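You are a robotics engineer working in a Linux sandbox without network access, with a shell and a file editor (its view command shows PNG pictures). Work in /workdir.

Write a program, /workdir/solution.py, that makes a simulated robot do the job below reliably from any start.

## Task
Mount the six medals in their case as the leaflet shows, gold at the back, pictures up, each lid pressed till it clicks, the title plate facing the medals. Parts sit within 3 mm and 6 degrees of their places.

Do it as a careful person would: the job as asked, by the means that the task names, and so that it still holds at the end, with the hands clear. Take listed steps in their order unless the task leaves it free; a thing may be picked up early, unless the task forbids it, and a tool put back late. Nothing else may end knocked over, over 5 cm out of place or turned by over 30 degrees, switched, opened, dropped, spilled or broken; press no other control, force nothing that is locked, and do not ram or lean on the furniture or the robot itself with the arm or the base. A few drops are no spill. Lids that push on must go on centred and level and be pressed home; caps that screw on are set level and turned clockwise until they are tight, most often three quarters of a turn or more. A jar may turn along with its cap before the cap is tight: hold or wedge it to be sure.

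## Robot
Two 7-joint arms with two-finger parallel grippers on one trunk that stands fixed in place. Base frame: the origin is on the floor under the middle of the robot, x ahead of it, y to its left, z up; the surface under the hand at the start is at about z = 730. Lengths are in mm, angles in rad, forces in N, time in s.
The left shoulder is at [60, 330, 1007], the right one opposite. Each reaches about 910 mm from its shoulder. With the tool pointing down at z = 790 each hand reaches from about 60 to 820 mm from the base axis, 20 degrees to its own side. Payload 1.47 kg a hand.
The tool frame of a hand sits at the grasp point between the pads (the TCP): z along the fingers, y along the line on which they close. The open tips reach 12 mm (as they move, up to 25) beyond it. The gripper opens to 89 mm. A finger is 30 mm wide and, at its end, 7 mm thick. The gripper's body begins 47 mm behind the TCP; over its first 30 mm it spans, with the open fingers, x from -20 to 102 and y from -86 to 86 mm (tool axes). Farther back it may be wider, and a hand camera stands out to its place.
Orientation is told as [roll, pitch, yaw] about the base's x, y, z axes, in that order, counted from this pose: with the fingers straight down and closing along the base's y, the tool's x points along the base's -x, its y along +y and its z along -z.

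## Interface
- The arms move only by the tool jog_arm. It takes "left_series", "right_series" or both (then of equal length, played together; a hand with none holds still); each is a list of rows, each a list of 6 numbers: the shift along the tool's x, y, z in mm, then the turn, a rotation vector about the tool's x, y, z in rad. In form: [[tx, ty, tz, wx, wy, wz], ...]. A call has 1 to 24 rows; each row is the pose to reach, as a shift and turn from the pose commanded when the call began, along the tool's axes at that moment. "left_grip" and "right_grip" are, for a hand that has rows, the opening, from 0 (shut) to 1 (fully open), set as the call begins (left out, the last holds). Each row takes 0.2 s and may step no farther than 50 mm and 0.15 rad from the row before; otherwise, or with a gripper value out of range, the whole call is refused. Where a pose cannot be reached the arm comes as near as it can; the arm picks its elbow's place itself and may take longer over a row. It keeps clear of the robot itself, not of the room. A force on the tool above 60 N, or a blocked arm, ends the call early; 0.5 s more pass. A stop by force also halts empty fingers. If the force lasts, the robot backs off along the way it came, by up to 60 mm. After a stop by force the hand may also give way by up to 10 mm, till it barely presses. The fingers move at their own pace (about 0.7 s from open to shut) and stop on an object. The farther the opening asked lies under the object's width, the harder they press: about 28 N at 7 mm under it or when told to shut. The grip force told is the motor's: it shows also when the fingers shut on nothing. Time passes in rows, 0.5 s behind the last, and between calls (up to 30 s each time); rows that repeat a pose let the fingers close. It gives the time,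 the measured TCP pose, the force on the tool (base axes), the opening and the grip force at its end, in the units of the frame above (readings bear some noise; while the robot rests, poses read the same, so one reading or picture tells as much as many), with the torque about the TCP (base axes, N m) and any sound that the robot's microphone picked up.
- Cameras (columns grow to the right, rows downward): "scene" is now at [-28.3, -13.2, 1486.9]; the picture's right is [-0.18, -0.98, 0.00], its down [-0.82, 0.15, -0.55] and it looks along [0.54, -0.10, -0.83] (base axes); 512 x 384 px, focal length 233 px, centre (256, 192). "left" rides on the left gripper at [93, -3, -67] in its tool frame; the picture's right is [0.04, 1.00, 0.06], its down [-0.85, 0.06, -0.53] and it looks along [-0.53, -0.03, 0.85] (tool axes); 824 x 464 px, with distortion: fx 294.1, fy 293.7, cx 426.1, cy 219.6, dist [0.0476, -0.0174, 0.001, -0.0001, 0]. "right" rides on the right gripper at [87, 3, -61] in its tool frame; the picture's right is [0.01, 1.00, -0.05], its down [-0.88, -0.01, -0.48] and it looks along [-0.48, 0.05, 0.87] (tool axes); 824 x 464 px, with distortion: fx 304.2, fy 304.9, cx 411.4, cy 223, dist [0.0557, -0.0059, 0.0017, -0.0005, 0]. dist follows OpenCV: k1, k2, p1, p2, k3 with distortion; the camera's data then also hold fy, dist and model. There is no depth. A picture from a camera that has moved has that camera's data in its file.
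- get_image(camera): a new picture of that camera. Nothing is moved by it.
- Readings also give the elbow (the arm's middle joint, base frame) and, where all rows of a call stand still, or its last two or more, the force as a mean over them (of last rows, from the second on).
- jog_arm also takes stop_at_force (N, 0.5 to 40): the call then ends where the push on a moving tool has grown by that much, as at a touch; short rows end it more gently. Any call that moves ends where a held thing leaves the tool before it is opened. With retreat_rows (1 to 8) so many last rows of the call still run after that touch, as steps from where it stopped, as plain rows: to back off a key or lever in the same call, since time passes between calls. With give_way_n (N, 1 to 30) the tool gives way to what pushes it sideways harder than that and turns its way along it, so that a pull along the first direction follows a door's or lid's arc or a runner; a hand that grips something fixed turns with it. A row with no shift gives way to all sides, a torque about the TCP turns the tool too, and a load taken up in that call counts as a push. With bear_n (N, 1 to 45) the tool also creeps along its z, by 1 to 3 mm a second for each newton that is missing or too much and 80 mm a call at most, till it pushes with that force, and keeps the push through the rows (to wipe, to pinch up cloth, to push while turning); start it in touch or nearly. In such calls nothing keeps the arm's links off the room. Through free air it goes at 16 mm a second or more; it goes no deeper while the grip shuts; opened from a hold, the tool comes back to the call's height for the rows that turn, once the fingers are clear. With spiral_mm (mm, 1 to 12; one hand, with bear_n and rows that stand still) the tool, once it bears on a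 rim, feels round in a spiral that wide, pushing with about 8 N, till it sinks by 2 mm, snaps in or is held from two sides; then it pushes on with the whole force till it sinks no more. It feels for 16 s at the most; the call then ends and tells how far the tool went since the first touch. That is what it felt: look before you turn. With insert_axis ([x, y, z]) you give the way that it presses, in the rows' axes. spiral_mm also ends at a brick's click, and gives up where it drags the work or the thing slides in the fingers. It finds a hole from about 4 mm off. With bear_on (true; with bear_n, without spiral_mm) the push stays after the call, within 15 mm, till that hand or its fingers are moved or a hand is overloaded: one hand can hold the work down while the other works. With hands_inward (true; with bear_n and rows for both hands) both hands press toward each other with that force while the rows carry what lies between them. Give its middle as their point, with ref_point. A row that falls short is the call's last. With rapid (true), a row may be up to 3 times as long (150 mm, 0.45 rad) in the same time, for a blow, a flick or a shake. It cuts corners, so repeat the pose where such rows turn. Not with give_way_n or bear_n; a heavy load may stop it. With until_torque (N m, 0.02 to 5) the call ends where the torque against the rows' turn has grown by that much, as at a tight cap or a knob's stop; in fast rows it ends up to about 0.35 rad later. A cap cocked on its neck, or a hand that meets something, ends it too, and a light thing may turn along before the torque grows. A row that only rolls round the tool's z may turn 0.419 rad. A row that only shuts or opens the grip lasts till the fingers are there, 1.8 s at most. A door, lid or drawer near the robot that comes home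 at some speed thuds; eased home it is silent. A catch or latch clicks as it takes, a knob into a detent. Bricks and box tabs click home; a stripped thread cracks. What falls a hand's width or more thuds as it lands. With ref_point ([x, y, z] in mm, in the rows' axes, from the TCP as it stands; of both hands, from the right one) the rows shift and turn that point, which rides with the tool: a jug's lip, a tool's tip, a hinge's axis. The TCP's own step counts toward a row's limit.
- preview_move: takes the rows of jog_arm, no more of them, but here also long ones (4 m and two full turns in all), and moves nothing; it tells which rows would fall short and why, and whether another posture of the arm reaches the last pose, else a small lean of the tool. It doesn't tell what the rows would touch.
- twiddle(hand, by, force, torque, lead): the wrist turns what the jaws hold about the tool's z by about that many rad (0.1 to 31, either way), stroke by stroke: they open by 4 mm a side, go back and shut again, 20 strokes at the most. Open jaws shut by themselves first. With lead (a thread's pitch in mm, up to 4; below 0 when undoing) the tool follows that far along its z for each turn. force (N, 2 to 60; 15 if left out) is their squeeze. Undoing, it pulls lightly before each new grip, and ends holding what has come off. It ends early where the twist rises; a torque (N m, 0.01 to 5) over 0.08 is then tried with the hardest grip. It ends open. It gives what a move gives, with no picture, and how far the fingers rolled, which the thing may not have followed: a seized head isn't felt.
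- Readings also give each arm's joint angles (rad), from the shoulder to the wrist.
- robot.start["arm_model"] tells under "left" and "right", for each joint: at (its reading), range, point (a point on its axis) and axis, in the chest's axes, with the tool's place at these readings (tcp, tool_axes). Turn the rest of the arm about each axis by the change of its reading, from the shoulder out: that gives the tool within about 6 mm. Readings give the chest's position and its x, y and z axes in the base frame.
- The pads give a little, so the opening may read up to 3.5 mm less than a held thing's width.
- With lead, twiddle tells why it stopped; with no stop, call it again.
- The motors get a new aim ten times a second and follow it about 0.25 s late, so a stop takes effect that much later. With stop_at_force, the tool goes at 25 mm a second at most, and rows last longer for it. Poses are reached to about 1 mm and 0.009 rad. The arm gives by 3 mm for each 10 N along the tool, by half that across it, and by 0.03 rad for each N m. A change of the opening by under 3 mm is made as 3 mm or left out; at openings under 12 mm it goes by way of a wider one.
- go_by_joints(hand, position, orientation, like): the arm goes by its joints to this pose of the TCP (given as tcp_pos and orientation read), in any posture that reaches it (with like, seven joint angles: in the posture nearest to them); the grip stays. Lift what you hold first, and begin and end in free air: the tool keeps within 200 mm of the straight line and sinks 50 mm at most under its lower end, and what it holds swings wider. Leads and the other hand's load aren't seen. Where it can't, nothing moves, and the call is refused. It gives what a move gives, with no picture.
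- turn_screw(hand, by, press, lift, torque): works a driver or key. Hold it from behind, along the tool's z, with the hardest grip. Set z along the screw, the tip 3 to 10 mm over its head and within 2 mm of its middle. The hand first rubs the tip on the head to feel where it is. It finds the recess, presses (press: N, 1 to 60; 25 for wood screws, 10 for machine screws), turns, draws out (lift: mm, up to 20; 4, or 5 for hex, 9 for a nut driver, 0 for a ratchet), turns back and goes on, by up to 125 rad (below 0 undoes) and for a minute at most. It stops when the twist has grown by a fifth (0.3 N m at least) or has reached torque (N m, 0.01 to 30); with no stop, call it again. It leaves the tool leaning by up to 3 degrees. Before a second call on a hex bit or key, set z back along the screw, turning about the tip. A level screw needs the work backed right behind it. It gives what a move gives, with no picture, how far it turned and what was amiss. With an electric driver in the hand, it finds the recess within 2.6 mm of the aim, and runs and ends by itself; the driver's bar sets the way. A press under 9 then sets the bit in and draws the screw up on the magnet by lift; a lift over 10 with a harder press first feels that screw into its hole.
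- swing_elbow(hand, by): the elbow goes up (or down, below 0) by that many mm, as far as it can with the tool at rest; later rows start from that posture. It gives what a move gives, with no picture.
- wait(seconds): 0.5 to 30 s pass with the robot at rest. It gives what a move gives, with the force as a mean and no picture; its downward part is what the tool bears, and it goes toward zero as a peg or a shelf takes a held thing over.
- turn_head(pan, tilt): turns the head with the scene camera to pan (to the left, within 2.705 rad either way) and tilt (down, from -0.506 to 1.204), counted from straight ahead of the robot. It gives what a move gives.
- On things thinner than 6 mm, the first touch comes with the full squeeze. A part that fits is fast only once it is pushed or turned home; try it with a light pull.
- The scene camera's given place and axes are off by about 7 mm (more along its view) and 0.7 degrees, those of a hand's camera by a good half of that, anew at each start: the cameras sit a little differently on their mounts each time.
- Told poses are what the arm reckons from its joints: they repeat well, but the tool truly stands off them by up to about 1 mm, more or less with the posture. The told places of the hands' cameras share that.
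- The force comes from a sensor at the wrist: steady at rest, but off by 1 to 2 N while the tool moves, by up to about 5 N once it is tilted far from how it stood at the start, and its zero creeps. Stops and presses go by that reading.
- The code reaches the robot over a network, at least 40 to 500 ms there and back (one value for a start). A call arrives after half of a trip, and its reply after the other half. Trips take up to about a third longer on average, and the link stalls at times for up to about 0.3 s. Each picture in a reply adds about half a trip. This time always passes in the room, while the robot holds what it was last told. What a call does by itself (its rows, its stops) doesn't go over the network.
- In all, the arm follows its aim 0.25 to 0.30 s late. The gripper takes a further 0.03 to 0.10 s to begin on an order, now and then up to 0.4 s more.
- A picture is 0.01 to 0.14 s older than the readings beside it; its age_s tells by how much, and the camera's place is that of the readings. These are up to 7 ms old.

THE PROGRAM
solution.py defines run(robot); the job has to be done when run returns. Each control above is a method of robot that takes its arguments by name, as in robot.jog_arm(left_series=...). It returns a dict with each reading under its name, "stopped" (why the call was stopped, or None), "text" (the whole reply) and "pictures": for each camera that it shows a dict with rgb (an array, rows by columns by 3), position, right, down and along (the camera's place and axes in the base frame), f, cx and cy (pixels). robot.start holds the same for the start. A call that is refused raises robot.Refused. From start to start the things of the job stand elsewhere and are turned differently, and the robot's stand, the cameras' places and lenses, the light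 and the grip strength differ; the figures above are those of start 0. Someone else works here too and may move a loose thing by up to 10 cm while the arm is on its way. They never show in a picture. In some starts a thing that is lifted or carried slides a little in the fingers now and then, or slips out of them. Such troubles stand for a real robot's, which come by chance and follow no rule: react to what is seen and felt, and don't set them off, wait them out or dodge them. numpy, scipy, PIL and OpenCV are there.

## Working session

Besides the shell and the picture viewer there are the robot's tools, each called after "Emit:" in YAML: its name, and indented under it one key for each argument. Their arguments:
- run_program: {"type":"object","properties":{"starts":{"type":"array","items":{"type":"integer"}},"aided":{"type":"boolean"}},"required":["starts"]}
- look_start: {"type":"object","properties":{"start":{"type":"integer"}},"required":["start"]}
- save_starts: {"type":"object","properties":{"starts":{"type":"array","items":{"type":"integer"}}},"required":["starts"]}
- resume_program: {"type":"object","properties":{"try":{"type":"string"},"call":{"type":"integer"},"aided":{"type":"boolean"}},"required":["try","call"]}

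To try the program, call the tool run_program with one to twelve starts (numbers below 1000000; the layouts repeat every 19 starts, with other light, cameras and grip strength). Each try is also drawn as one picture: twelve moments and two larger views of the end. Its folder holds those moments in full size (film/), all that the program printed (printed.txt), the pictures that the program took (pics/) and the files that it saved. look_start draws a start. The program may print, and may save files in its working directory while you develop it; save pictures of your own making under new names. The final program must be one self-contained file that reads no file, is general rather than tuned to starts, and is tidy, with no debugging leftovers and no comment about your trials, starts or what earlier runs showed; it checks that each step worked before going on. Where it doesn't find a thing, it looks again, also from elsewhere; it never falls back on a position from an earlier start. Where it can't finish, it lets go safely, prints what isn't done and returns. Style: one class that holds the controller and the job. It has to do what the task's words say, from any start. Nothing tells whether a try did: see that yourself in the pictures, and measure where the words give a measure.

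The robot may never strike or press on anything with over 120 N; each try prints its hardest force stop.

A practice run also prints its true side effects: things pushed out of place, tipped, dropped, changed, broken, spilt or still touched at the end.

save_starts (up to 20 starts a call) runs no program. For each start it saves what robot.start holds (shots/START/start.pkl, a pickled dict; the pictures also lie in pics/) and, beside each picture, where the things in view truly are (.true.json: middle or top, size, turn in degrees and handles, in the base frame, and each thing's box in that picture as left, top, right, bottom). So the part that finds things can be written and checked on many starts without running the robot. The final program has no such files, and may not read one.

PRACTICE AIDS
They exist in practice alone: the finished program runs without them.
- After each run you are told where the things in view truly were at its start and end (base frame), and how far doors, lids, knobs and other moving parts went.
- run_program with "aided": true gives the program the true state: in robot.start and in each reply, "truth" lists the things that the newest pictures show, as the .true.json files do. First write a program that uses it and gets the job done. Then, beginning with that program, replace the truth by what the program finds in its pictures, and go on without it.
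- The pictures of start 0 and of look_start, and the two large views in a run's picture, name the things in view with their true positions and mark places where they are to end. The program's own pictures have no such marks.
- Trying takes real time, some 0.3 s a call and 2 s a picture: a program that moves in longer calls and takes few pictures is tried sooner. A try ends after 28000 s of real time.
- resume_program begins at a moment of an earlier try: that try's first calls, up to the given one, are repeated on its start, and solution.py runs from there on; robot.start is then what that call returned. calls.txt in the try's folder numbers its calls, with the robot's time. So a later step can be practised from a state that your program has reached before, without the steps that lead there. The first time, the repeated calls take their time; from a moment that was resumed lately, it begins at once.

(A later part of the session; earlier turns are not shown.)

Emit:
run_program:
  starts: [0,2,4,8,11,12,13,14,15,16,17,18]
  aided: true

```text
start 0: the program ran to its end; ended at 966 s after 512 calls; force stops 0; side effects: none; picture: runs/010_start0/film.png
truly, at the start (base frame, mm): large capsule middle [467.0, -360.0, 748.0], turned 175.0 degrees; large gold medal middle [406.0, 135.0, 753.0], turned -58.0 degrees; large capsule middle [590.0, 24.0, 748.0], turned 124.0 degrees; large silver medal middle [373.0, -416.0, 753.0], turned -72.0 degrees; medium capsule middle [610.0, -523.0, 748.0], turned -28.0 degrees; medium gold medal middle [380.0, -339.0, 753.0], turned 81.0 degrees; medium capsule middle [475.0, -438.0, 748.0], turned 34.0 degrees; medium silver medal middle [402.0, 54.0, 753.0], turned -79.0 degrees; small capsule middle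 [608.0, 236.0, 748.0], turned -68.0 degrees; small gold medal middle [372.0, -501.0, 753.0], turned 63.0 degrees; small capsule middle [457.0, -511.0, 748.0], turned 78.0 degrees; small silver medal middle [409.0, 215.0, 753.0], turned 74.0 degrees; title plate middle [337.0, -153.0, 759.0], turned 69.0 degrees; large capsule lid middle [557.0, -447.0, 746.0], turned -101.0 degrees; large capsule lid middle [473.0, 170.0, 746.0], turned -120.0 degrees; medium capsule lid middle [639.0, 182.0, 746.0], turned 161.0 degrees
truly, at the end (base frame, mm): large capsule middle [535.0, -76.0, 761.0], turned -165.0 degrees; large gold medal middle [535.0, -76.0, 763.0], turned -94.0 degrees; large capsule middle [463.0, -71.0, 761.0], turned 121.0 degrees; large silver medal middle [463.0, -72.0, 763.0], turned -92.0 degrees; medium capsule middle [457.0, -150.0, 761.0], turned 8.0 degrees; medium gold medal middle [530.0, -155.0, 763.0], turned -90.0 degrees; medium capsule middle [530.0, -154.0, 761.0], turned 63.0 degrees; medium silver medal middle [458.0, -150.0, 763.0], turned -93.0 degrees; small capsule middle [526.0, -228.0, 761.0], turned -140.0 degrees; small gold medal middle [527.0, -228.0, 763.0], turned -93.0 degrees; small capsule middle [454.0, -224.0, 761.0], turned 119.0 degrees; small silver medal middle [454.0, -224.0, 763.0], turned -93.0 degrees; title plate middle [582.0, -153.0, 778.0], turned 87.0 degrees; large capsule lid middle [463.0, -71.0, 766.0], turned -72.0 degrees; large capsule lid middle [535.0, -76.0, 766.0], turned -121.0 degrees; medium capsule lid middle [530.0, -154.0, 766.0], turned 153.0 degrees
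Looking again, because a part was not where it had been seen
Looking again, because the title plate was no longer where it had been
The medals and the title plate are mounted.
calls 512 sim 965.5 real 1484 cpu 77 {'get_image': 131.0, 'go_by_joints': 26.3, 'turn_head': 1.2, 'jog_arm': 1153.1, 'swing_elbow': 1.5}

start 2: the program ran to its end; ended at 1036 s after 523 calls; force stops 0; side effects: none; picture: runs/010_start2/film.png
truly, at the start (base frame, mm): large capsule middle [518.0, 301.0, 744.0], turned 46.0 degrees; large gold medal middle [386.0, 371.0, 749.0], turned -75.0 degrees; large capsule middle [628.0, 333.0, 744.0], turned 50.0 degrees; large silver medal middle [420.0, -161.0, 749.0], turned 59.0 degrees; medium capsule middle [616.0, 523.0, 744.0], turned -179.0 degrees; medium gold medal middle [393.0, 284.0, 749.0], turned -114.0 degrees; medium capsule middle [322.0, 438.0, 744.0], turned -176.0 degrees; medium silver medal middle [422.0, -84.0, 749.0], turned 71.0 degrees; small capsule middle [509.0, -290.0, 744.0], turned -108.0 degrees; small gold medal middle [377.0, 445.0, 749.0], turned 97.0 degrees; small capsule middle [646.0, -97.0, 744.0], turned -5.0 degrees; small silver medal middle [433.0, -239.0, 749.0], turned -93.0 degrees; title plate middle [377.0, 101.0, 755.0], turned 94.0 degrees; large capsule lid middle [611.0, -175.0, 742.0], turned -5.0 degrees; large capsule lid middle [483.0, -64.0, 742.0], turned -21.0 degrees; medium capsule lid middle [617.0, -240.0, 742.0], turned -127.0 degrees
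truly, at the end (base frame, mm): large capsule middle [464.0, 180.0, 756.0], turned 33.0 degrees; large gold medal middle [535.0, 185.0, 759.0], turned -89.0 degrees; large capsule middle [534.0, 185.0, 756.0], turned 21.0 degrees; large silver medal middle [464.0, 180.0, 759.0], turned -85.0 degrees; medium capsule middle [470.0, 104.0, 756.0], turned -149.0 degrees; medium gold medal middle [541.0, 109.0, 759.0], turned -83.0 degrees; medium capsule middle [540.0, 109.0, 756.0], turned 148.0 degrees; medium silver medal middle [469.0, 104.0, 759.0], turned -85.0 degrees; small capsule middle [476.0, 34.0, 756.0], turned -58.0 degrees; small gold medal middle [547.0, 39.0, 759.0], turned -87.0 degrees; small capsule middle [547.0, 39.0, 756.0], turned -5.0 degrees; small silver medal middle [476.0, 34.0, 759.0], turned -85.0 degrees; title plate middle [590.0, 117.0, 773.0], turned 94.0 degrees; large capsule lid middle [464.0, 180.0, 762.0], turned 35.0 degrees; large capsule lid middle [534.0, 185.0, 762.0], turned -21.0 degrees; medium capsule lid middle [470.0, 104.0, 762.0], turned -113.0 degrees
Looking again, because the fingers did not come down beside a part
Looking again, because the fingers did not come down beside a part
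The medals and the title plate are mounted.
calls 523 sim 1035.5 real 1566 cpu 70 {'get_image': 141.7, 'go_by_joints': 26.3, 'turn_head': 1.0, 'jog_arm': 1247.0}

start 4: the program ran to its end; ended at 1278 s after 727 calls; force stops 0; side effects: none; picture: runs/010_start4/film.png
truly, at the start (base frame, mm): large capsule middle [470.0, 333.0, 753.0], turned -152.0 degrees; large gold medal middle [556.0, -172.0, 757.0], turned -94.0 degrees; large capsule middle [676.0, 358.0, 753.0], turned -21.0 degrees; large silver medal middle [514.0, 375.0, 757.0], turned 95.0 degrees; medium capsule middle [755.0, 324.0, 753.0], turned 7.0 degrees; medium gold medal middle [549.0, -90.0, 757.0], turned -98.0 degrees; medium capsule middle [629.0, 274.0, 753.0], turned -31.0 degrees; medium silver medal middle [521.0, 299.0, 757.0], turned -71.0 degrees; small capsule middle [641.0, 496.0, 753.0], turned 100.0 degrees; small gold medal middle [555.0, -252.0, 757.0], turned -88.0 degrees; small capsule middle [461.0, 475.0, 753.0], turned 163.0 degrees; small silver medal middle [508.0, 457.0, 757.0], turned 93.0 degrees; title plate middle [516.0, 105.0, 764.0], turned 89.0 degrees; large capsule lid middle [760.0, -98.0, 751.0], turned 68.0 degrees; large capsule lid middle [635.0, -96.0, 751.0], turned 26.0 degrees; medium capsule lid middle [762.0, -247.0, 751.0], turned -131.0 degrees
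truly, at the end (base frame, mm): large capsule middle [594.0, 184.0, 766.0], turned -167.0 degrees; large gold medal middle [668.0, 189.0, 768.0], turned -86.0 degrees; large capsule middle [668.0, 189.0, 766.0], turned -29.0 degrees; large silver medal middle [593.0, 184.0, 768.0], turned -86.0 degrees; medium silver medal middle [601.0, 104.0, 768.0], turned -85.0 degrees; title plate middle [725.0, 118.0, 783.0], turned 94.0 degrees; large capsule lid middle [668.0, 189.0, 771.0], turned 76.0 degrees; large capsule lid middle [594.0, 184.0, 771.0], turned 44.0 degrees; medium capsule lid middle [673.0, 110.0, 771.0], turned -117.0 degrees; medium capsule lid middle [601.0, 105.0, 771.0], turned 61.0 degrees; small capsule lid middle [679.0, 37.0, 771.0], turned 127.0 degrees; small capsule lid middle [605.0, 31.0, 771.0], turned -41.0 degrees
Looking again, because the title plate was no longer where it had been
Looking again, because the title plate's lettering could not be made out
Looking again, because the title plate was not found
Looking again, because the title plate's lettering could not be made out
Looking again, because the title plate's lettering could not be made out
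Looking again, because the title plate was not found
Not done: title plate
calls 727 sim 1277.8 real 1860 cpu 94 {'get_image': 173.5, 'go_by_joints': 75.8, 'turn_head': 0.9, 'jog_arm': 1433.3, 'swing_elbow': 1.5}

start 8: the program ran to its end; ended at 1045 s after 566 calls; force stops 0; side effects: none; picture: runs/010_start8/film.png
truly, at the start (base frame, mm): large capsule middle [780.0, 84.0, 746.0], turned 12.0 degrees; large gold medal middle [538.0, -352.0, 750.0], turned 100.0 degrees; large capsule middle [512.0, 103.0, 746.0], turned 68.0 degrees; large silver medal middle [586.0, 184.0, 750.0], turned 107.0 degrees; medium capsule middle [611.0, -379.0, 746.0], turned 137.0 degrees; medium gold medal middle [574.0, 100.0, 750.0], turned -73.0 degrees; medium capsule middle [816.0, 169.0, 746.0], turned 84.0 degrees; medium silver medal middle [548.0, -272.0, 750.0], turned -73.0 degrees; small capsule middle [739.0, -288.0, 746.0], turned 111.0 degrees; small gold medal middle [530.0, -421.0, 750.0], turned 77.0 degrees; small capsule middle [606.0, -482.0, 746.0], turned 71.0 degrees; small silver medal middle [590.0, 264.0, 750.0], turned -108.0 degrees; title plate middle [534.0, -80.0, 757.0], turned 85.0 degrees; large capsule lid middle [691.0, -355.0, 744.0], turned 9.0 degrees; large capsule lid middle [629.0, -267.0, 744.0], turned 174.0 degrees; medium capsule lid middle [759.0, -447.0, 744.0], turned 80.0 degrees
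truly, at the end (base frame, mm): large capsule middle [704.0, -22.0, 758.0], turned 8.0 degrees; large gold medal middle [704.0, -23.0, 760.0], turned -95.0 degrees; large capsule middle [633.0, -16.0, 758.0], turned 67.0 degrees; large silver medal middle [633.0, -17.0, 760.0], turned -95.0 degrees; medium capsule middle [698.0, -98.0, 758.0], turned 156.0 degrees; medium gold medal middle [698.0, -98.0, 760.0], turned -95.0 degrees; medium capsule middle [627.0, -92.0, 758.0], turned 39.0 degrees; medium silver medal middle [627.0, -93.0, 760.0], turned -95.0 degrees; small capsule middle [691.0, -169.0, 758.0], turned 120.0 degrees; small gold medal middle [691.0, -168.0, 760.0], turned -96.0 degrees; small capsule middle [621.0, -162.0, 758.0], turned 116.0 degrees; small silver medal middle [621.0, -162.0, 760.0], turned -94.0 degrees; title plate middle [747.0, -99.0, 774.0], turned 85.0 degrees; large capsule lid middle [704.0, -22.0, 763.0], turned 26.0 degrees; large capsule lid middle [633.0, -16.0, 763.0], turned -177.0 degrees; medium capsule lid middle [698.0, -98.0, 763.0], turned 108.0 degrees
The medals and the title plate are mounted.
calls 566 sim 1045.0 real 1595 cpu 73 {'get_image': 128.1, 'go_by_joints': 30.2, 'turn_head': 1.0, 'jog_arm': 1281.3, 'swing_elbow': 2.9}

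start 11: the program ran to its end; ended at 963 s after 552 calls; force stops 0; side effects: none; picture: runs/010_start11/film.png
truly, at the start (base frame, mm): large capsule middle [653.0, 321.0, 743.0], turned 107.0 degrees; large gold medal middle [536.0, -289.0, 747.0], turned 102.0 degrees; large capsule middle [450.0, 162.0, 740.0], turned 12.0 degrees; large silver medal middle [528.0, 280.0, 747.0], turned -113.0 degrees; medium capsule middle [713.0, 357.0, 743.0], turned -41.0 degrees; medium gold medal middle [530.0, 200.0, 747.0], turned -70.0 degrees; medium capsule middle [490.0, 328.0, 743.0], turned -117.0 degrees; medium silver medal middle [537.0, -203.0, 747.0], turned -112.0 degrees; small capsule middle [684.0, 161.0, 743.0], turned -52.0 degrees; small gold medal middle [532.0, -370.0, 747.0], turned 80.0 degrees; small capsule middle [477.0, 234.0, 743.0], turned 61.0 degrees; small silver medal middle [530.0, 364.0, 747.0], turned 87.0 degrees; title plate middle [485.0, -18.0, 754.0], turned 91.0 degrees; large capsule lid middle [790.0, -261.0, 741.0], turned 90.0 degrees; large capsule lid middle [632.0, -182.0, 741.0], turned 44.0 degrees; medium capsule lid middle [716.0, -375.0, 741.0], turned -86.0 degrees
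truly, at the end (base frame, mm): large capsule middle [603.0, 76.0, 756.0], turned 88.0 degrees; large gold medal middle [679.0, 75.0, 758.0], turned -91.0 degrees; large capsule middle [679.0, 75.0, 756.0], turned 15.0 degrees; large silver medal middle [603.0, 76.0, 758.0], turned -90.0 degrees; medium capsule middle [604.0, -6.0, 756.0], turned -62.0 degrees; medium gold medal middle [679.0, -6.0, 758.0], turned -88.0 degrees; medium capsule middle [679.0, -6.0, 756.0], turned 161.0 degrees; medium silver medal middle [604.0, -6.0, 758.0], turned -88.0 degrees; small capsule middle [603.0, -82.0, 756.0], turned -101.0 degrees; small gold medal middle [680.0, -82.0, 758.0], turned -92.0 degrees; small capsule middle [680.0, -82.0, 756.0], turned 62.0 degrees; small silver medal middle [603.0, -82.0, 758.0], turned -89.0 degrees; title plate middle [732.0, -2.0, 773.0], turned 90.0 degrees; large capsule lid middle [679.0, 75.0, 762.0], turned 116.0 degrees; large capsule lid middle [603.0, 76.0, 762.0], turned 48.0 degrees; medium capsule lid middle [604.0, -6.0, 762.0], turned -57.0 degrees
Looking again, because the fingers did not come down beside a part
Looking again, because stopped in row 9 (right hand): the held thing left the tool; the commanded pose is now the measured one
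The medals and the title plate are mounted.
calls 552 sim 963.4 real 1537 cpu 76 {'get_image': 116.5, 'go_by_joints': 34.1, 'turn_head': 0.9, 'jog_arm': 1214.6, 'swing_elbow': 3.9}

start 12: the program ran to its end; ended at 881 s after 482 calls; force stops 0; side effects: none; picture: runs/010_start12/film.png
truly, at the start (base frame, mm): large capsule middle [591.0, 249.0, 754.0], turned -127.0 degrees; large gold medal middle [434.0, -198.0, 758.0], turned -122.0 degrees; large capsule middle [342.0, 437.0, 754.0], turned 2.0 degrees; large silver medal middle [405.0, 348.0, 758.0], turned 75.0 degrees; medium capsule middle [520.0, 467.0, 754.0], turned -132.0 degrees; medium gold medal middle [415.0, 267.0, 758.0], turned -94.0 degrees; medium capsule middle [533.0, -175.0, 754.0], turned 83.0 degrees; medium silver medal middle [434.0, -120.0, 758.0], turned -72.0 degrees; small capsule middle [504.0, 361.0, 754.0], turned 94.0 degrees; small gold medal middle [405.0, 431.0, 758.0], turned -88.0 degrees; small capsule middle [341.0, 327.0, 754.0], turned -18.0 degrees; small silver medal middle [444.0, -282.0, 758.0], turned 69.0 degrees; title plate middle [393.0, 75.0, 765.0], turned 93.0 degrees; large capsule lid middle [673.0, -248.0, 752.0], turned 40.0 degrees; large capsule lid middle [496.0, -88.0, 752.0], turned -122.0 degrees; medium capsule lid middle [612.0, -261.0, 752.0], turned -153.0 degrees
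truly, at the end (base frame, mm): large capsule middle [559.0, 160.0, 766.0], turned 174.0 degrees; large gold medal middle [559.0, 160.0, 769.0], turned -87.0 degrees; large capsule middle [485.0, 156.0, 766.0], turned -33.0 degrees; large silver medal middle [485.0, 156.0, 769.0], turned -86.0 degrees; medium capsule middle [563.0, 80.0, 766.0], turned -165.0 degrees; medium gold medal middle [563.0, 80.0, 769.0], turned -85.0 degrees; medium capsule middle [491.0, 77.0, 766.0], turned 85.0 degrees; medium silver medal middle [491.0, 77.0, 769.0], turned -89.0 degrees; small capsule middle [567.0, 7.0, 766.0], turned 76.0 degrees; small gold medal middle [567.0, 7.0, 769.0], turned -86.0 degrees; small capsule middle [494.0, 3.0, 766.0], turned -31.0 degrees; small silver medal middle [494.0, 2.0, 769.0], turned -86.0 degrees; title plate middle [615.0, 87.0, 783.0], turned 93.0 degrees; large capsule lid middle [485.0, 156.0, 772.0], turned 55.0 degrees; large capsule lid middle [559.0, 160.0, 772.0], turned -76.0 degrees; medium capsule lid middle [563.0, 80.0, 772.0], turned -139.0 degrees
The medals and the title plate are mounted.
calls 482 sim 880.8 real 1416 cpu 63 {'get_image': 118.0, 'go_by_joints': 24.4, 'turn_head': 1.1, 'jog_arm': 1125.7}

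start 13: the program ran to its end; ended at 976 s after 560 calls; force stops 0; side effects: none; picture: runs/010_start13/film.png
truly, at the start (base frame, mm): large capsule middle [689.0, -389.0, 744.0], turned 76.0 degrees; large gold medal middle [518.0, -382.0, 748.0], turned -84.0 degrees; large capsule middle [466.0, 117.0, 744.0], turned -136.0 degrees; large silver medal middle [536.0, 150.0, 748.0], turned -82.0 degrees; medium capsule middle [717.0, -463.0, 744.0], turned 29.0 degrees; medium gold medal middle [525.0, 74.0, 748.0], turned -85.0 degrees; medium capsule middle [798.0, 229.0, 739.0], turned -92.0 degrees; medium silver medal middle [521.0, -302.0, 748.0], turned -92.0 degrees; small capsule middle [636.0, 143.0, 744.0], turned -61.0 degrees; small gold medal middle [536.0, 236.0, 748.0], turned 83.0 degrees; small capsule middle [572.0, -510.0, 744.0], turned -172.0 degrees; small silver medal middle [514.0, -464.0, 748.0], turned -101.0 degrees; title plate middle [470.0, -124.0, 754.0], turned 102.0 degrees; large capsule lid middle [613.0, -304.0, 741.0], turned 38.0 degrees; large capsule lid middle [646.0, 68.0, 741.0], turned 81.0 degrees; medium capsule lid middle [593.0, -383.0, 741.0], turned 145.0 degrees
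truly, at the end (base frame, mm): large capsule middle [663.0, -47.0, 756.0], turned 99.0 degrees; large gold medal middle [663.0, -46.0, 758.0], turned -90.0 degrees; large capsule middle [592.0, -44.0, 756.0], turned -138.0 degrees; large silver medal middle [593.0, -44.0, 758.0], turned -92.0 degrees; medium capsule middle [661.0, -124.0, 756.0], turned 58.0 degrees; medium gold medal middle [661.0, -124.0, 758.0], turned -91.0 degrees; medium capsule middle [589.0, -122.0, 756.0], turned -103.0 degrees; medium silver medal middle [589.0, -122.0, 758.0], turned -95.0 degrees; small capsule middle [587.0, -193.0, 756.0], turned -81.0 degrees; small gold medal middle [658.0, -196.0, 758.0], turned -92.0 degrees; small capsule middle [659.0, -196.0, 756.0], turned -144.0 degrees; small silver medal middle [587.0, -193.0, 758.0], turned -93.0 degrees; title plate middle [711.0, -121.0, 772.0], turned 89.0 degrees; large capsule lid middle [592.0, -44.0, 761.0], turned 53.0 degrees; large capsule lid middle [663.0, -47.0, 761.0], turned 80.0 degrees; medium capsule lid middle [661.0, -124.0, 761.0], turned 168.0 degrees
Looking again, because a part was not where it had been seen
The medals and the title plate are mounted.
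calls 560 sim 976.4 real 1529 cpu 77 {'get_image': 120.1, 'go_by_joints': 36.5, 'turn_head': 1.2, 'jog_arm': 1203.3, 'swing_elbow': 2.7}

start 14: the program ran to its end; ended at 1102 s after 610 calls; force stops 0; side effects: none; picture: runs/010_start14/film.png
truly, at the start (base frame, mm): large capsule middle [592.0, 338.0, 756.0], turned 101.0 degrees; large gold medal middle [583.0, -284.0, 761.0], turned -85.0 degrees; large capsule middle [783.0, -293.0, 756.0], turned 92.0 degrees; large silver medal middle [524.0, 261.0, 761.0], turned 68.0 degrees; medium capsule middle [453.0, 301.0, 756.0], turned -51.0 degrees; medium gold medal middle [573.0, -200.0, 761.0], turned -87.0 degrees; medium capsule middle [447.0, 172.0, 752.0], turned -74.0 degrees; medium silver medal middle [532.0, 177.0, 761.0], turned -97.0 degrees; small capsule middle [719.0, -369.0, 756.0], turned -120.0 degrees; small gold medal middle [596.0, -369.0, 761.0], turned 81.0 degrees; small capsule middle [749.0, 390.0, 756.0], turned -77.0 degrees; small silver medal middle [508.0, 341.0, 761.0], turned 116.0 degrees; title plate middle [511.0, -29.0, 767.0], turned 106.0 degrees; large capsule lid middle [601.0, 223.0, 754.0], turned 87.0 degrees; large capsule lid middle [682.0, -215.0, 754.0], turned 171.0 degrees; medium capsule lid middle [845.0, -341.0, 754.0], turned 34.0 degrees
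truly, at the end (base frame, mm): large capsule middle [684.0, 79.0, 769.0], turned 82.0 degrees; large gold medal middle [684.0, 80.0, 771.0], turned -84.0 degrees; large capsule middle [612.0, 71.0, 769.0], turned 112.0 degrees; large silver medal middle [612.0, 71.0, 771.0], turned -85.0 degrees; medium capsule middle [694.0, 1.0, 769.0], turned -58.0 degrees; medium gold medal middle [694.0, 0.0, 771.0], turned -80.0 degrees; medium capsule middle [621.0, -8.0, 769.0], turned -70.0 degrees; medium silver medal middle [621.0, -8.0, 771.0], turned -83.0 degrees; small capsule middle [702.0, -72.0, 769.0], turned -102.0 degrees; small gold medal middle [702.0, -73.0, 771.0], turned -82.0 degrees; small capsule middle [631.0, -80.0, 769.0], turned -99.0 degrees; small silver medal middle [630.0, -80.0, 771.0], turned -82.0 degrees; title plate middle [744.0, 11.0, 786.0], turned 96.0 degrees; large capsule lid middle [684.0, 79.0, 774.0], turned 85.0 degrees; large capsule lid middle [612.0, 71.0, 774.0], turned -164.0 degrees; medium capsule lid middle [694.0, 1.0, 774.0], turned 56.0 degrees
Looking again, because a part was not where it had been seen
Looking again, because the title plate did not go into its slot
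The medals and the title plate are mounted.
calls 610 sim 1101.5 real 1755 cpu 74 {'get_image': 153.9, 'go_by_joints': 35.8, 'turn_head': 1.3, 'jog_arm': 1401.8, 'swing_elbow': 1.3}

start 15: the program ran to its end; ended at 1338 s after 726 calls; force stops 0; side effects: none; picture: runs/010_start15/film.png
truly, at the start (base frame, mm): large capsule middle [603.0, 293.0, 749.0], turned -124.0 degrees; large gold medal middle [443.0, 367.0, 753.0], turned -98.0 degrees; large capsule middle [515.0, 386.0, 749.0], turned 113.0 degrees; large silver medal middle [487.0, -175.0, 753.0], turned -91.0 degrees; medium capsule middle [656.0, -260.0, 749.0], turned 154.0 degrees; medium gold medal middle [476.0, -89.0, 753.0], turned 86.0 degrees; medium capsule middle [373.0, 304.0, 746.0], turned -49.0 degrees; medium silver medal middle [453.0, 283.0, 753.0], turned 112.0 degrees; small capsule middle [680.0, -99.0, 749.0], turned -169.0 degrees; small gold medal middle [492.0, -253.0, 753.0], turned -58.0 degrees; small capsule middle [521.0, 448.0, 749.0], turned -100.0 degrees; small silver medal middle [439.0, 446.0, 753.0], turned 112.0 degrees; title plate middle [429.0, 94.0, 760.0], turned 93.0 degrees; large capsule lid middle [696.0, -159.0, 747.0], turned -88.0 degrees; large capsule lid middle [553.0, -99.0, 747.0], turned 108.0 degrees; medium capsule lid middle [633.0, 502.0, 747.0], turned 169.0 degrees
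truly, at the end (base frame, mm): large capsule middle [600.0, 183.0, 761.0], turned -136.0 degrees; large gold medal middle [600.0, 182.0, 764.0], turned -85.0 degrees; large capsule middle [528.0, 177.0, 761.0], turned 97.0 degrees; large silver medal middle [528.0, 178.0, 764.0], turned -86.0 degrees; medium capsule middle [533.0, 101.0, 761.0], turned 172.0 degrees; medium gold medal middle [604.0, 105.0, 764.0], turned -86.0 degrees; medium capsule middle [604.0, 105.0, 761.0], turned 131.0 degrees; medium silver medal middle [533.0, 102.0, 764.0], turned -85.0 degrees; title plate middle [655.0, 114.0, 778.0], turned 94.0 degrees; large capsule lid middle [600.0, 183.0, 767.0], turned -80.0 degrees; large capsule lid middle [528.0, 177.0, 767.0], turned 105.0 degrees; medium capsule lid middle [533.0, 101.0, 767.0], turned 137.0 degrees; medium capsule lid middle [604.0, 105.0, 767.0], turned -20.0 degrees; small capsule lid middle [538.0, 29.0, 767.0], turned -162.0 degrees; small capsule lid middle [610.0, 34.0, 767.0], turned 20.0 degrees
Looking again, because a part was not where it had been seen
Looking again, because the title plate was not found
Looking again, because the title plate was not found
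Looking again, because the title plate was not found
Looking again, because the title plate was not found
Looking again, because the title plate was not found
Looking again, because the title plate was not found
Not done: title plate
calls 726 sim 1337.5 real 1898 cpu 114 {'get_image': 199.8, 'go_by_joints': 65.1, 'turn_head': 1.1, 'jog_arm': 1410.0, 'swing_elbow': 1.6}

start 16: the program ran to its end; ended at 1293 s after 502 calls; force stops 0; side effects: none; picture: runs/010_start16/film.png
truly, at the start (base frame, mm): large capsule middle [629.0, -269.0, 744.0], turned 175.0 degrees; large gold medal middle [568.0, 166.0, 748.0], turned -109.0 degrees; large capsule middle [628.0, 142.0, 744.0], turned 84.0 degrees; large silver medal middle [545.0, -365.0, 748.0], turned 70.0 degrees; medium capsule middle [747.0, 158.0, 744.0], turned 161.0 degrees; medium gold medal middle [561.0, 92.0, 748.0], turned 100.0 degrees; medium capsule middle [657.0, -366.0, 744.0], turned -16.0 degrees; medium silver medal middle [543.0, -284.0, 748.0], turned 112.0 degrees; small capsule middle [495.0, 251.0, 742.0], turned 73.0 degrees; small gold medal middle [540.0, -441.0, 748.0], turned 93.0 degrees; small capsule middle [495.0, 89.0, 744.0], turned 135.0 degrees; small silver medal middle [568.0, 242.0, 748.0], turned -109.0 degrees; title plate middle [527.0, -96.0, 754.0], turned 88.0 degrees; large capsule lid middle [725.0, -377.0, 742.0], turned 107.0 degrees; large capsule lid middle [730.0, 59.0, 742.0], turned -172.0 degrees; medium capsule lid middle [700.0, -468.0, 742.0], turned -97.0 degrees
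truly, at the end (base frame, mm): large capsule middle [692.0, -31.0, 756.0], turned -175.0 degrees; large gold medal middle [568.0, 166.0, 748.0], turned -109.0 degrees; large capsule middle [622.0, -27.0, 756.0], turned 80.0 degrees; large silver medal middle [545.0, -365.0, 748.0], turned 70.0 degrees; medium capsule middle [619.0, -104.0, 756.0], turned 153.0 degrees; medium gold medal middle [561.0, 92.0, 748.0], turned 100.0 degrees; medium capsule middle [689.0, -106.0, 756.0], turned 5.0 degrees; medium silver medal middle [543.0, -284.0, 748.0], turned 112.0 degrees; small capsule middle [453.0, 184.0, 733.0], turned 80.0 degrees; small gold medal middle [540.0, -441.0, 748.0], turned 93.0 degrees; small capsule middle [615.0, -173.0, 756.0], turned 136.0 degrees; small silver medal middle [568.0, 242.0, 748.0], turned -109.0 degrees; title plate middle [527.0, -96.0, 754.0], turned 88.0 degrees; large capsule lid middle [725.0, -377.0, 742.0], turned 107.0 degrees; large capsule lid middle [730.0, 59.0, 742.0], turned -172.0 degrees; medium capsule lid middle [700.0, -468.0, 742.0], turned -97.0 degrees
Looking again, because a part was not where it had been seen
Looking again, because a part was not where it had been seen
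Not done: medal of the large gold place, lid of the large gold place, medal of the medium gold place, lid of the medium gold place, capsule of the small gold place, medal of the small gold place, lid of the small gold place, medal of the large silver place, lid of the large silver place, medal of the medium silver place, lid of the medium silver place, medal of the small silver place, lid of the small silver place, title plate
calls 502 sim 1293.2 real 1933 cpu 636 {'get_image': 157.9, 'go_by_joints': 64.8, 'turn_head': 1.0, 'jog_arm': 974.2, 'swing_elbow': 1.2}

start 17: the program ran to its end; ended at 1549 s after 761 calls; force stops 0; side effects: none; picture: runs/010_start17/film.png
truly, at the start (base frame, mm): large capsule middle [588.0, 278.0, 754.0], turned 115.0 degrees; large gold medal middle [488.0, -323.0, 758.0], turned 79.0 degrees; large capsule middle [672.0, 229.0, 754.0], turned -138.0 degrees; large silver medal middle [488.0, 231.0, 758.0], turned 78.0 degrees; medium capsule middle [560.0, 131.0, 754.0], turned -101.0 degrees; medium gold medal middle [480.0, 143.0, 758.0], turned -65.0 degrees; medium capsule middle [399.0, 338.0, 749.0], turned 42.0 degrees; medium silver medal middle [486.0, -244.0, 758.0], turned -83.0 degrees; small capsule middle [714.0, 105.0, 754.0], turned -86.0 degrees; small gold medal middle [489.0, 308.0, 758.0], turned -112.0 degrees; small capsule middle [717.0, 319.0, 754.0], turned 147.0 degrees; small silver medal middle [484.0, -401.0, 758.0], turned -105.0 degrees; title plate middle [431.0, -41.0, 765.0], turned 75.0 degrees; large capsule lid middle [710.0, -306.0, 752.0], turned 30.0 degrees; large capsule lid middle [605.0, -248.0, 752.0], turned -55.0 degrees; medium capsule lid middle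 [655.0, -391.0, 752.0], turned -164.0 degrees
truly, at the end (base frame, mm): large capsule middle [554.0, 29.0, 766.0], turned 102.0 degrees; large gold medal middle [627.0, 30.0, 769.0], turned -89.0 degrees; large capsule middle [627.0, 29.0, 766.0], turned -147.0 degrees; large silver medal middle [554.0, 29.0, 769.0], turned -90.0 degrees; medium capsule middle [626.0, -50.0, 766.0], turned -102.0 degrees; medium gold medal middle [626.0, -50.0, 769.0], turned -90.0 degrees; medium capsule middle [554.0, -49.0, 766.0], turned -140.0 degrees; medium silver medal middle [555.0, -49.0, 769.0], turned -93.0 degrees; small capsule middle [553.0, -122.0, 766.0], turned -85.0 degrees; small gold medal middle [626.0, -123.0, 769.0], turned -93.0 degrees; small capsule middle [627.0, -123.0, 766.0], turned 127.0 degrees; small silver medal middle [553.0, -121.0, 769.0], turned -91.0 degrees; title plate middle [678.0, -45.0, 783.0], turned 90.0 degrees; large capsule lid middle [554.0, 29.0, 772.0], turned 47.0 degrees; large capsule lid middle [627.0, 29.0, 772.0], turned -51.0 degrees; medium capsule lid middle [554.0, -49.0, 772.0], turned -140.0 degrees
Looking again, because a part was not where it had been seen
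Looking again, because the title plate was not found
Looking again, because the title plate was not found
Looking again, because the title plate was not found
Looking again, because the title plate was not found
Looking again, because the title plate was not found
Looking again, because the title plate was not found
Not done: title plate
calls 761 sim 1548.7 real 2145 cpu 117 {'get_image': 225.3, 'go_by_joints': 63.6, 'turn_head': 1.2, 'jog_arm': 1656.4}

start 18: the program ran to its end; ended at 1090 s after 619 calls; force stops 0; side effects: none; picture: runs/010_start18/film.png
truly, at the start (base frame, mm): large capsule middle [630.0, 170.0, 746.0], turned -53.0 degrees; large gold medal middle [475.0, -281.0, 750.0], turned -62.0 degrees; large capsule middle [655.0, -239.0, 746.0], turned -127.0 degrees; large silver medal middle [470.0, 256.0, 750.0], turned -89.0 degrees; medium capsule middle [702.0, -366.0, 746.0], turned 43.0 degrees; medium gold medal middle [474.0, -199.0, 750.0], turned -106.0 degrees; medium capsule middle [707.0, 355.0, 746.0], turned 87.0 degrees; medium silver medal middle [466.0, 172.0, 750.0], turned -92.0 degrees; small capsule middle [380.0, 374.0, 734.0], turned 53.0 degrees; small gold medal middle [474.0, 331.0, 750.0], turned -107.0 degrees; small capsule middle [667.0, -180.0, 746.0], turned -169.0 degrees; small silver medal middle [468.0, -360.0, 750.0], turned -110.0 degrees; title plate middle [442.0, -15.0, 756.0], turned 90.0 degrees; large capsule lid middle [411.0, 134.0, 744.0], turned 142.0 degrees; large capsule lid middle [527.0, -233.0, 744.0], turned 103.0 degrees; medium capsule lid middle [701.0, 285.0, 744.0], turned 91.0 degrees
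truly, at the end (base frame, mm): large capsule middle [538.0, 59.0, 758.0], turned -57.0 degrees; large gold medal middle [609.0, 59.0, 760.0], turned -91.0 degrees; large silver medal middle [538.0, 58.0, 760.0], turned -92.0 degrees; medium capsule middle [609.0, -18.0, 758.0], turned 64.0 degrees; medium gold medal middle [610.0, -18.0, 760.0], turned -90.0 degrees; medium capsule middle [538.0, -19.0, 758.0], turned 56.0 degrees; medium silver medal middle [538.0, -18.0, 760.0], turned -88.0 degrees; small capsule middle [539.0, -90.0, 758.0], turned -122.0 degrees; small gold medal middle [608.0, -89.0, 760.0], turned -86.0 degrees; small capsule middle [609.0, -90.0, 758.0], turned -102.0 degrees; small silver medal middle [538.0, -89.0, 760.0], turned -88.0 degrees; title plate middle [660.0, -15.0, 774.0], turned 90.0 degrees; large capsule lid middle [609.0, 59.0, 763.0], turned 144.0 degrees; large capsule lid middle [538.0, 59.0, 763.0], turned 110.0 degrees; medium capsule lid middle [609.0, -18.0, 763.0], turned 67.0 degrees; medium capsule lid middle [538.0, -19.0, 763.0], turned 34.0 degrees
Looking again, because the fingers did not come down beside a part
Looking again, because the fingers did not come down beside a part
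Looking again, because the fingers did not come down beside a part
Looking again, because the fingers did not come down beside a part
Looking again, because stopped in row 8 (left hand): the held thing left the tool; the commanded pose is now the measured one
The medals and the title plate are mounted.
calls 619 sim 1090.1 real 1730 cpu 108 {'get_image': 136.6, 'go_by_joints': 39.4, 'turn_head': 1.0, 'jog_arm': 1340.1}
```

```bash
cd /workdir/dev && cp p1_vision.py p1_v010.bak; cp p2_job.py p2_v010.bak; for s in 0 2 4 8 11 12 13 14 15 17 18; do echo "== $s"; grep -E "lettering|pick plate|plate seated|[0-9] plate \[" ../runs/010_start$s/log.txt | head -11 | sed -e 's/pick plate \([a-z]*\) \[[^]]*\] \[[^]]*\]/pick \1/' -e 's/ 0.000 / /' | cut -c1-110 | tr '\n' '|' | sed 's/  */ /g'; echo; done; grep -c "NOT SEATED" ../runs/010*/log.txt | cut -c17- | tr '\n' ' '
```

```text
== 0
 62 plate [337.46 -152.60 759.01 -0.006 -0.365] 0.77| 469 plate [337.42 -152.92 759.05 -0.003 -0.376] 0.75| 471 lettering 1.37 20.29| 473 lettering 0.80 0.82| 475 pick right 0.00 [-1.11 -1.56 0.00 0.006 0.003] 0.40| 490 plate [337.33 -152.52 758.96 -0.000 -0.376] 0.80| 492 lettering 1.39 19.93| 494 lettering 0.84 0.75| 496 pick right 0.00 [-1.13 0.31 0.00 0.000 -0.033] 0.42| 508 lettering 0.80 0.74| 508 plate seated? [-0.02 0.61 0.02 -0.001 -0.001 0.004] 0.86 0.00|
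== 2
 64 plate [376.78 100.39 755.11 -0.000 0.073] 0.75| 501 plate [377.08 100.00 755.13 -0.006 0.079] 0.79| 503 lettering 1.18 14.18| 505 lettering 1.35 1.41| 507 pick left 0.00 [-0.13 -0.03 0.00 0.007 -0.000] 0.78| 519 lettering 0.96 0.85| 519 plate seated? [0.10 -0.13 -0.74 -0.014 0.001 -0.003] 0.87 0.00|
== 4
 64 plate [516.06 105.88 763.87 -0.001 -0.019] 0.82| 498 plate [516.46 105.87 763.98 0.001 -0.017] 0.83| 500 lettering 1.75 14.27| 502 lettering 1.79 1.65| 504 pick left 0.00 [0.71 0.55 0.00 0.007 -0.005] 0.25| 519 plate [516.31 105.67 764.07 0.002 -0.015] 0.82| 521 lettering 1.76 14.29| 523 lettering 1.78 1.62| 525 pick left 0.00 [0.07 0.67 0.00 0.005 -0.002] 0.82| 537 lettering 2.49 1.82| 537 plate seated? [-0.19 0.20 -3.73 0.003 -0.006 0.001] 0.88 0.01|
== 8
 62 plate [533.53 -79.35 756.31 -0.002 -0.090] 0.76| 536 plate [532.38 -85.56 756.48 0.002 -0.074] 0.37| 542 plate [533.96 -79.56 756.32 0.001 -0.084] 0.82| 544 lettering 1.72 9.96| 546 lettering 1.29 1.29| 549 pick right 0.00 [0.52 -0.00 0.00 -0.000 -0.003] 0.81| 562 lettering 1.81 1.47| 562 plate seated? [-0.07 0.27 -0.37 0.006 -0.001 0.003] 0.88 0.00|
== 11
 62 plate [485.55 -18.39 753.81 -0.005 0.027] 0.90| 530 plate [486.10 -17.98 753.84 -0.002 0.028] 0.88| 532 lettering 1.39 16.58| 534 lettering 0.87 0.81| 536 pick right 0.00 [-0.11 -0.14 0.00 -0.002 -0.004] 0.81| 548 lettering 1.43 1.24| 548 plate seated? [-0.02 0.48 -0.19 -0.008 -0.002 0.002] 0.84 0.00|
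== 12
 64 plate [393.03 74.86 764.90 -0.007 0.053] 0.83| 460 plate [393.41 75.21 764.69 -0.008 0.059] 0.79| 462 lettering 1.17 19.28| 464 lettering 1.85 1.59| 466 pick left 0.00 [-0.14 0.51 0.00 -0.004 -0.003] 0.90| 478 lettering 1.04 0.76| 478 plate seated? [-0.10 -0.40 -2.87 -0.003 -0.003 -0.001] 0.83 0.00|
== 13
 62 plate [468.36 -124.48 753.01 0.004 0.224] 0.79| 534 plate [469.54 -124.44 753.24 -0.010 0.230] 0.74| 536 lettering 0.82 11.99| 538 lettering 0.53 0.47| 540 pick right 0.00 [-0.45 0.15 0.00 0.005 -0.008] 0.89| 556 lettering 0.59 0.52| 556 plate seated? [0.04 0.00 -0.49 -0.007 0.001 0.001] 0.83 0.00|
== 14
 62 plate [511.17 -29.28 766.97 -0.007 0.273] 0.85| 502 plate [511.50 -29.30 766.76 -0.006 0.274] 0.84| 504 lettering 1.13 11.43| 506 lettering 0.67 0.59| 510 pick left 0.00 [-0.28 -1.03 0.00 -0.002 0.003] 0.74| 584 plate [511.71 -29.01 766.97 -0.003 0.272] 0.84| 586 lettering 1.61 11.06| 588 lettering 1.19 1.31| 590 pick left 0.00 [0.19 -0.18 0.00 0.000 0.006] 0.77| 606 lettering 2.17 1.90| 606 plate seated? [-0.10 0.36 -1.13 0.001 -0.002 -0.000] 0.82 0.00|
== 15
 64 plate [429.23 94.32 759.59 -0.006 0.053] 0.73| 489 plate [429.41 93.82 759.67 -0.002 0.056] 0.75| 491 lettering 1.69 14.47| 493 lettering 2.35 2.34| 495 pick left 0.00 [0.05 0.65 0.00 -0.004 -0.005] 0.87| 511 lettering 2.91 2.02| 511 plate seated? [-0.15 0.26 -3.20 0.005 -0.004 -0.000] 0.87 0.01| 529 plate [473.06 497.31 759.71 -0.003 -1.517] 0.38| 537 plate [436.94 105.86 759.66 -0.001 0.035] 0.24| 574 plate [437.25 103.92 759.68 0.000 0.051] 0.32| 603 plate [444.10 497.19 759.70 0.006 -1.577] 0.42|
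== 17
 62 plate [430.65 -41.10 764.28 0.005 -0.264] 0.72| 509 plate [431.93 -40.27 764.14 0.001 -0.262] 0.81| 511 lettering 2.07 9.42| 513 lettering 1.36 1.46| 515 pick right 0.00 [-1.21 2.59 0.00 -0.005 -0.030] 0.43| 544 lettering 2.28 1.98| 544 plate seated? [-0.18 0.65 -3.84 -0.004 -0.005 0.000] 0.89 0.00| 564 plate [452.04 -49.71 764.36 0.002 -0.007] 0.12| 572 plate [452.54 -46.40 764.33 -0.001 -0.004] 0.25| 601 plate [452.38 -38.11 764.33 0.001 -0.006] 0.09| 609 plate [453.22 -46.01 764.30 -0.000 -0.007] 0.23|
== 18
 62 plate [442.08 -14.77 756.15 -0.001 0.001] 0.79| 577 plate [441.79 -21.39 756.29 -0.001 0.049] 0.41| 583 plate [442.25 -22.53 756.24 -0.001 0.044] 0.40| 591 plate [444.41 -20.13 756.05 -0.000 -0.001] 0.71| 593 lettering 2.36 15.63| 595 lettering 1.28 1.17| 599 pick right 0.00 [0.32 3.23 0.00 0.004 0.042] 0.47| 615 lettering 0.93 1.02| 615 plate seated? [-0.07 0.31 -0.13 -0.002 -0.003 -0.002] 0.92 -0.00|
t0/log.txt:0 t11/log.txt:0 t12/log.txt:0 t13/log.txt:3 t14/log.txt:0 t15/log.txt:0 t16/log.txt:0 t17/log.txt:0 t18/log.txt:0 t2/log.txt:0 t4/log.txt:0 t8/log.txt:0 
```

```bash
cd /workdir/dev && grep -n "small capsule \[4" ../runs/010_start16/log.txt | cut -c1-100; grep -E "disc \[4[0-9][0-9]\.[0-9]* (1[6-9]|2[0-6])|TROUBLE a|inspect capsule 2" ../runs/010_start16/log.txt | head -24 | cut -c1-200
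```

```text
9:   1       TRUE small capsule [495.0, 251.0, 742.0] 73.00 36
11:   1       TRUE small capsule [495.0, 89.0, 744.0] 135.00 0
889: 135       TRUE small capsule [495.0, 89.0, 772.0] 135.00 0
915: 167       TRUE small capsule [453.0, 184.0, 733.0] 80.00 0
  30  disc [494.63 251.55 745.63] 19.13 0.97 (capsule 2 0.71) 231.00
 125 inspect capsule 2 [495.21 88.46 744.29] -> {kind=capsule size=2 radius=18.32 centre=[495.26 88.65 744.16] slant=[0.00 0.00] turn=0.00 score=0.91 tone=1.00 yellow=-0.17}
 168 inspect capsule 2 [494.57 251.21 743.80] -> None
 168 TROUBLE a part was not where it had been seen 
 177  disc [450.19 186.38 745.67] 19.09 0.96 (lid 1 0.66) 164.38
 185  disc [451.96 179.33 745.67] 19.09 0.90 (lid 1 0.67) 157.41
 213  disc [452.92 184.22 745.67] 19.09 0.97 (lid 1 0.68) 162.33
 213  disc [451.85 175.89 745.67] 19.09 0.86 (capsule 2 0.67) 153.96
 221  disc [451.94 182.63 745.67] 18.13 0.95 (lid 1 0.68) 160.70
 221  disc [447.88 171.29 745.67] 19.09 0.52 (capsule 2 0.71) 149.21
 249  disc [451.93 184.92 745.67] 19.09 0.96 (lid 1 0.72) 163.00
 257  disc [457.91 185.52 745.67] 18.13 0.74 (capsule 2 0.71) 163.83
 257  disc [452.84 175.18 745.67] 19.09 0.78 (capsule 2 0.67) 153.30
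 285  disc [451.96 180.33 745.67] 19.09 0.93 (capsule 2 0.59) 158.41
 293  disc [452.92 185.22 745.67] 19.09 0.96 (lid 1 0.72) 163.33
 293  disc [451.85 175.89 745.67] 19.09 0.92 (capsule 2 0.62) 153.96
 321  disc [451.94 182.63 745.67] 18.13 0.93 (lid 1 0.68) 160.70
 321  disc [449.88 172.29 745.67] 19.09 0.57 (capsule 2 0.68) 150.29
 329  disc [452.93 184.92 745.67] 19.09 0.96 (lid 1 0.72) 163.04
 357  disc [457.91 185.52 745.67] 18.13 0.76 (capsule 2 0.70) 163.83
 357  disc [453.84 179.18 745.67] 17.18 0.76 (capsule 2 0.67) 157.34
 365  disc [451.96 179.33 745.67] 19.09 0.91 (lid 1 0.68) 157.41
 393  disc [452.92 184.22 745.67] 19.09 0.96 (lid 1 0.72) 162.33
 401  disc [451.94 182.63 745.67] 18.13 0.95 (lid 1 0.73) 160.70
```

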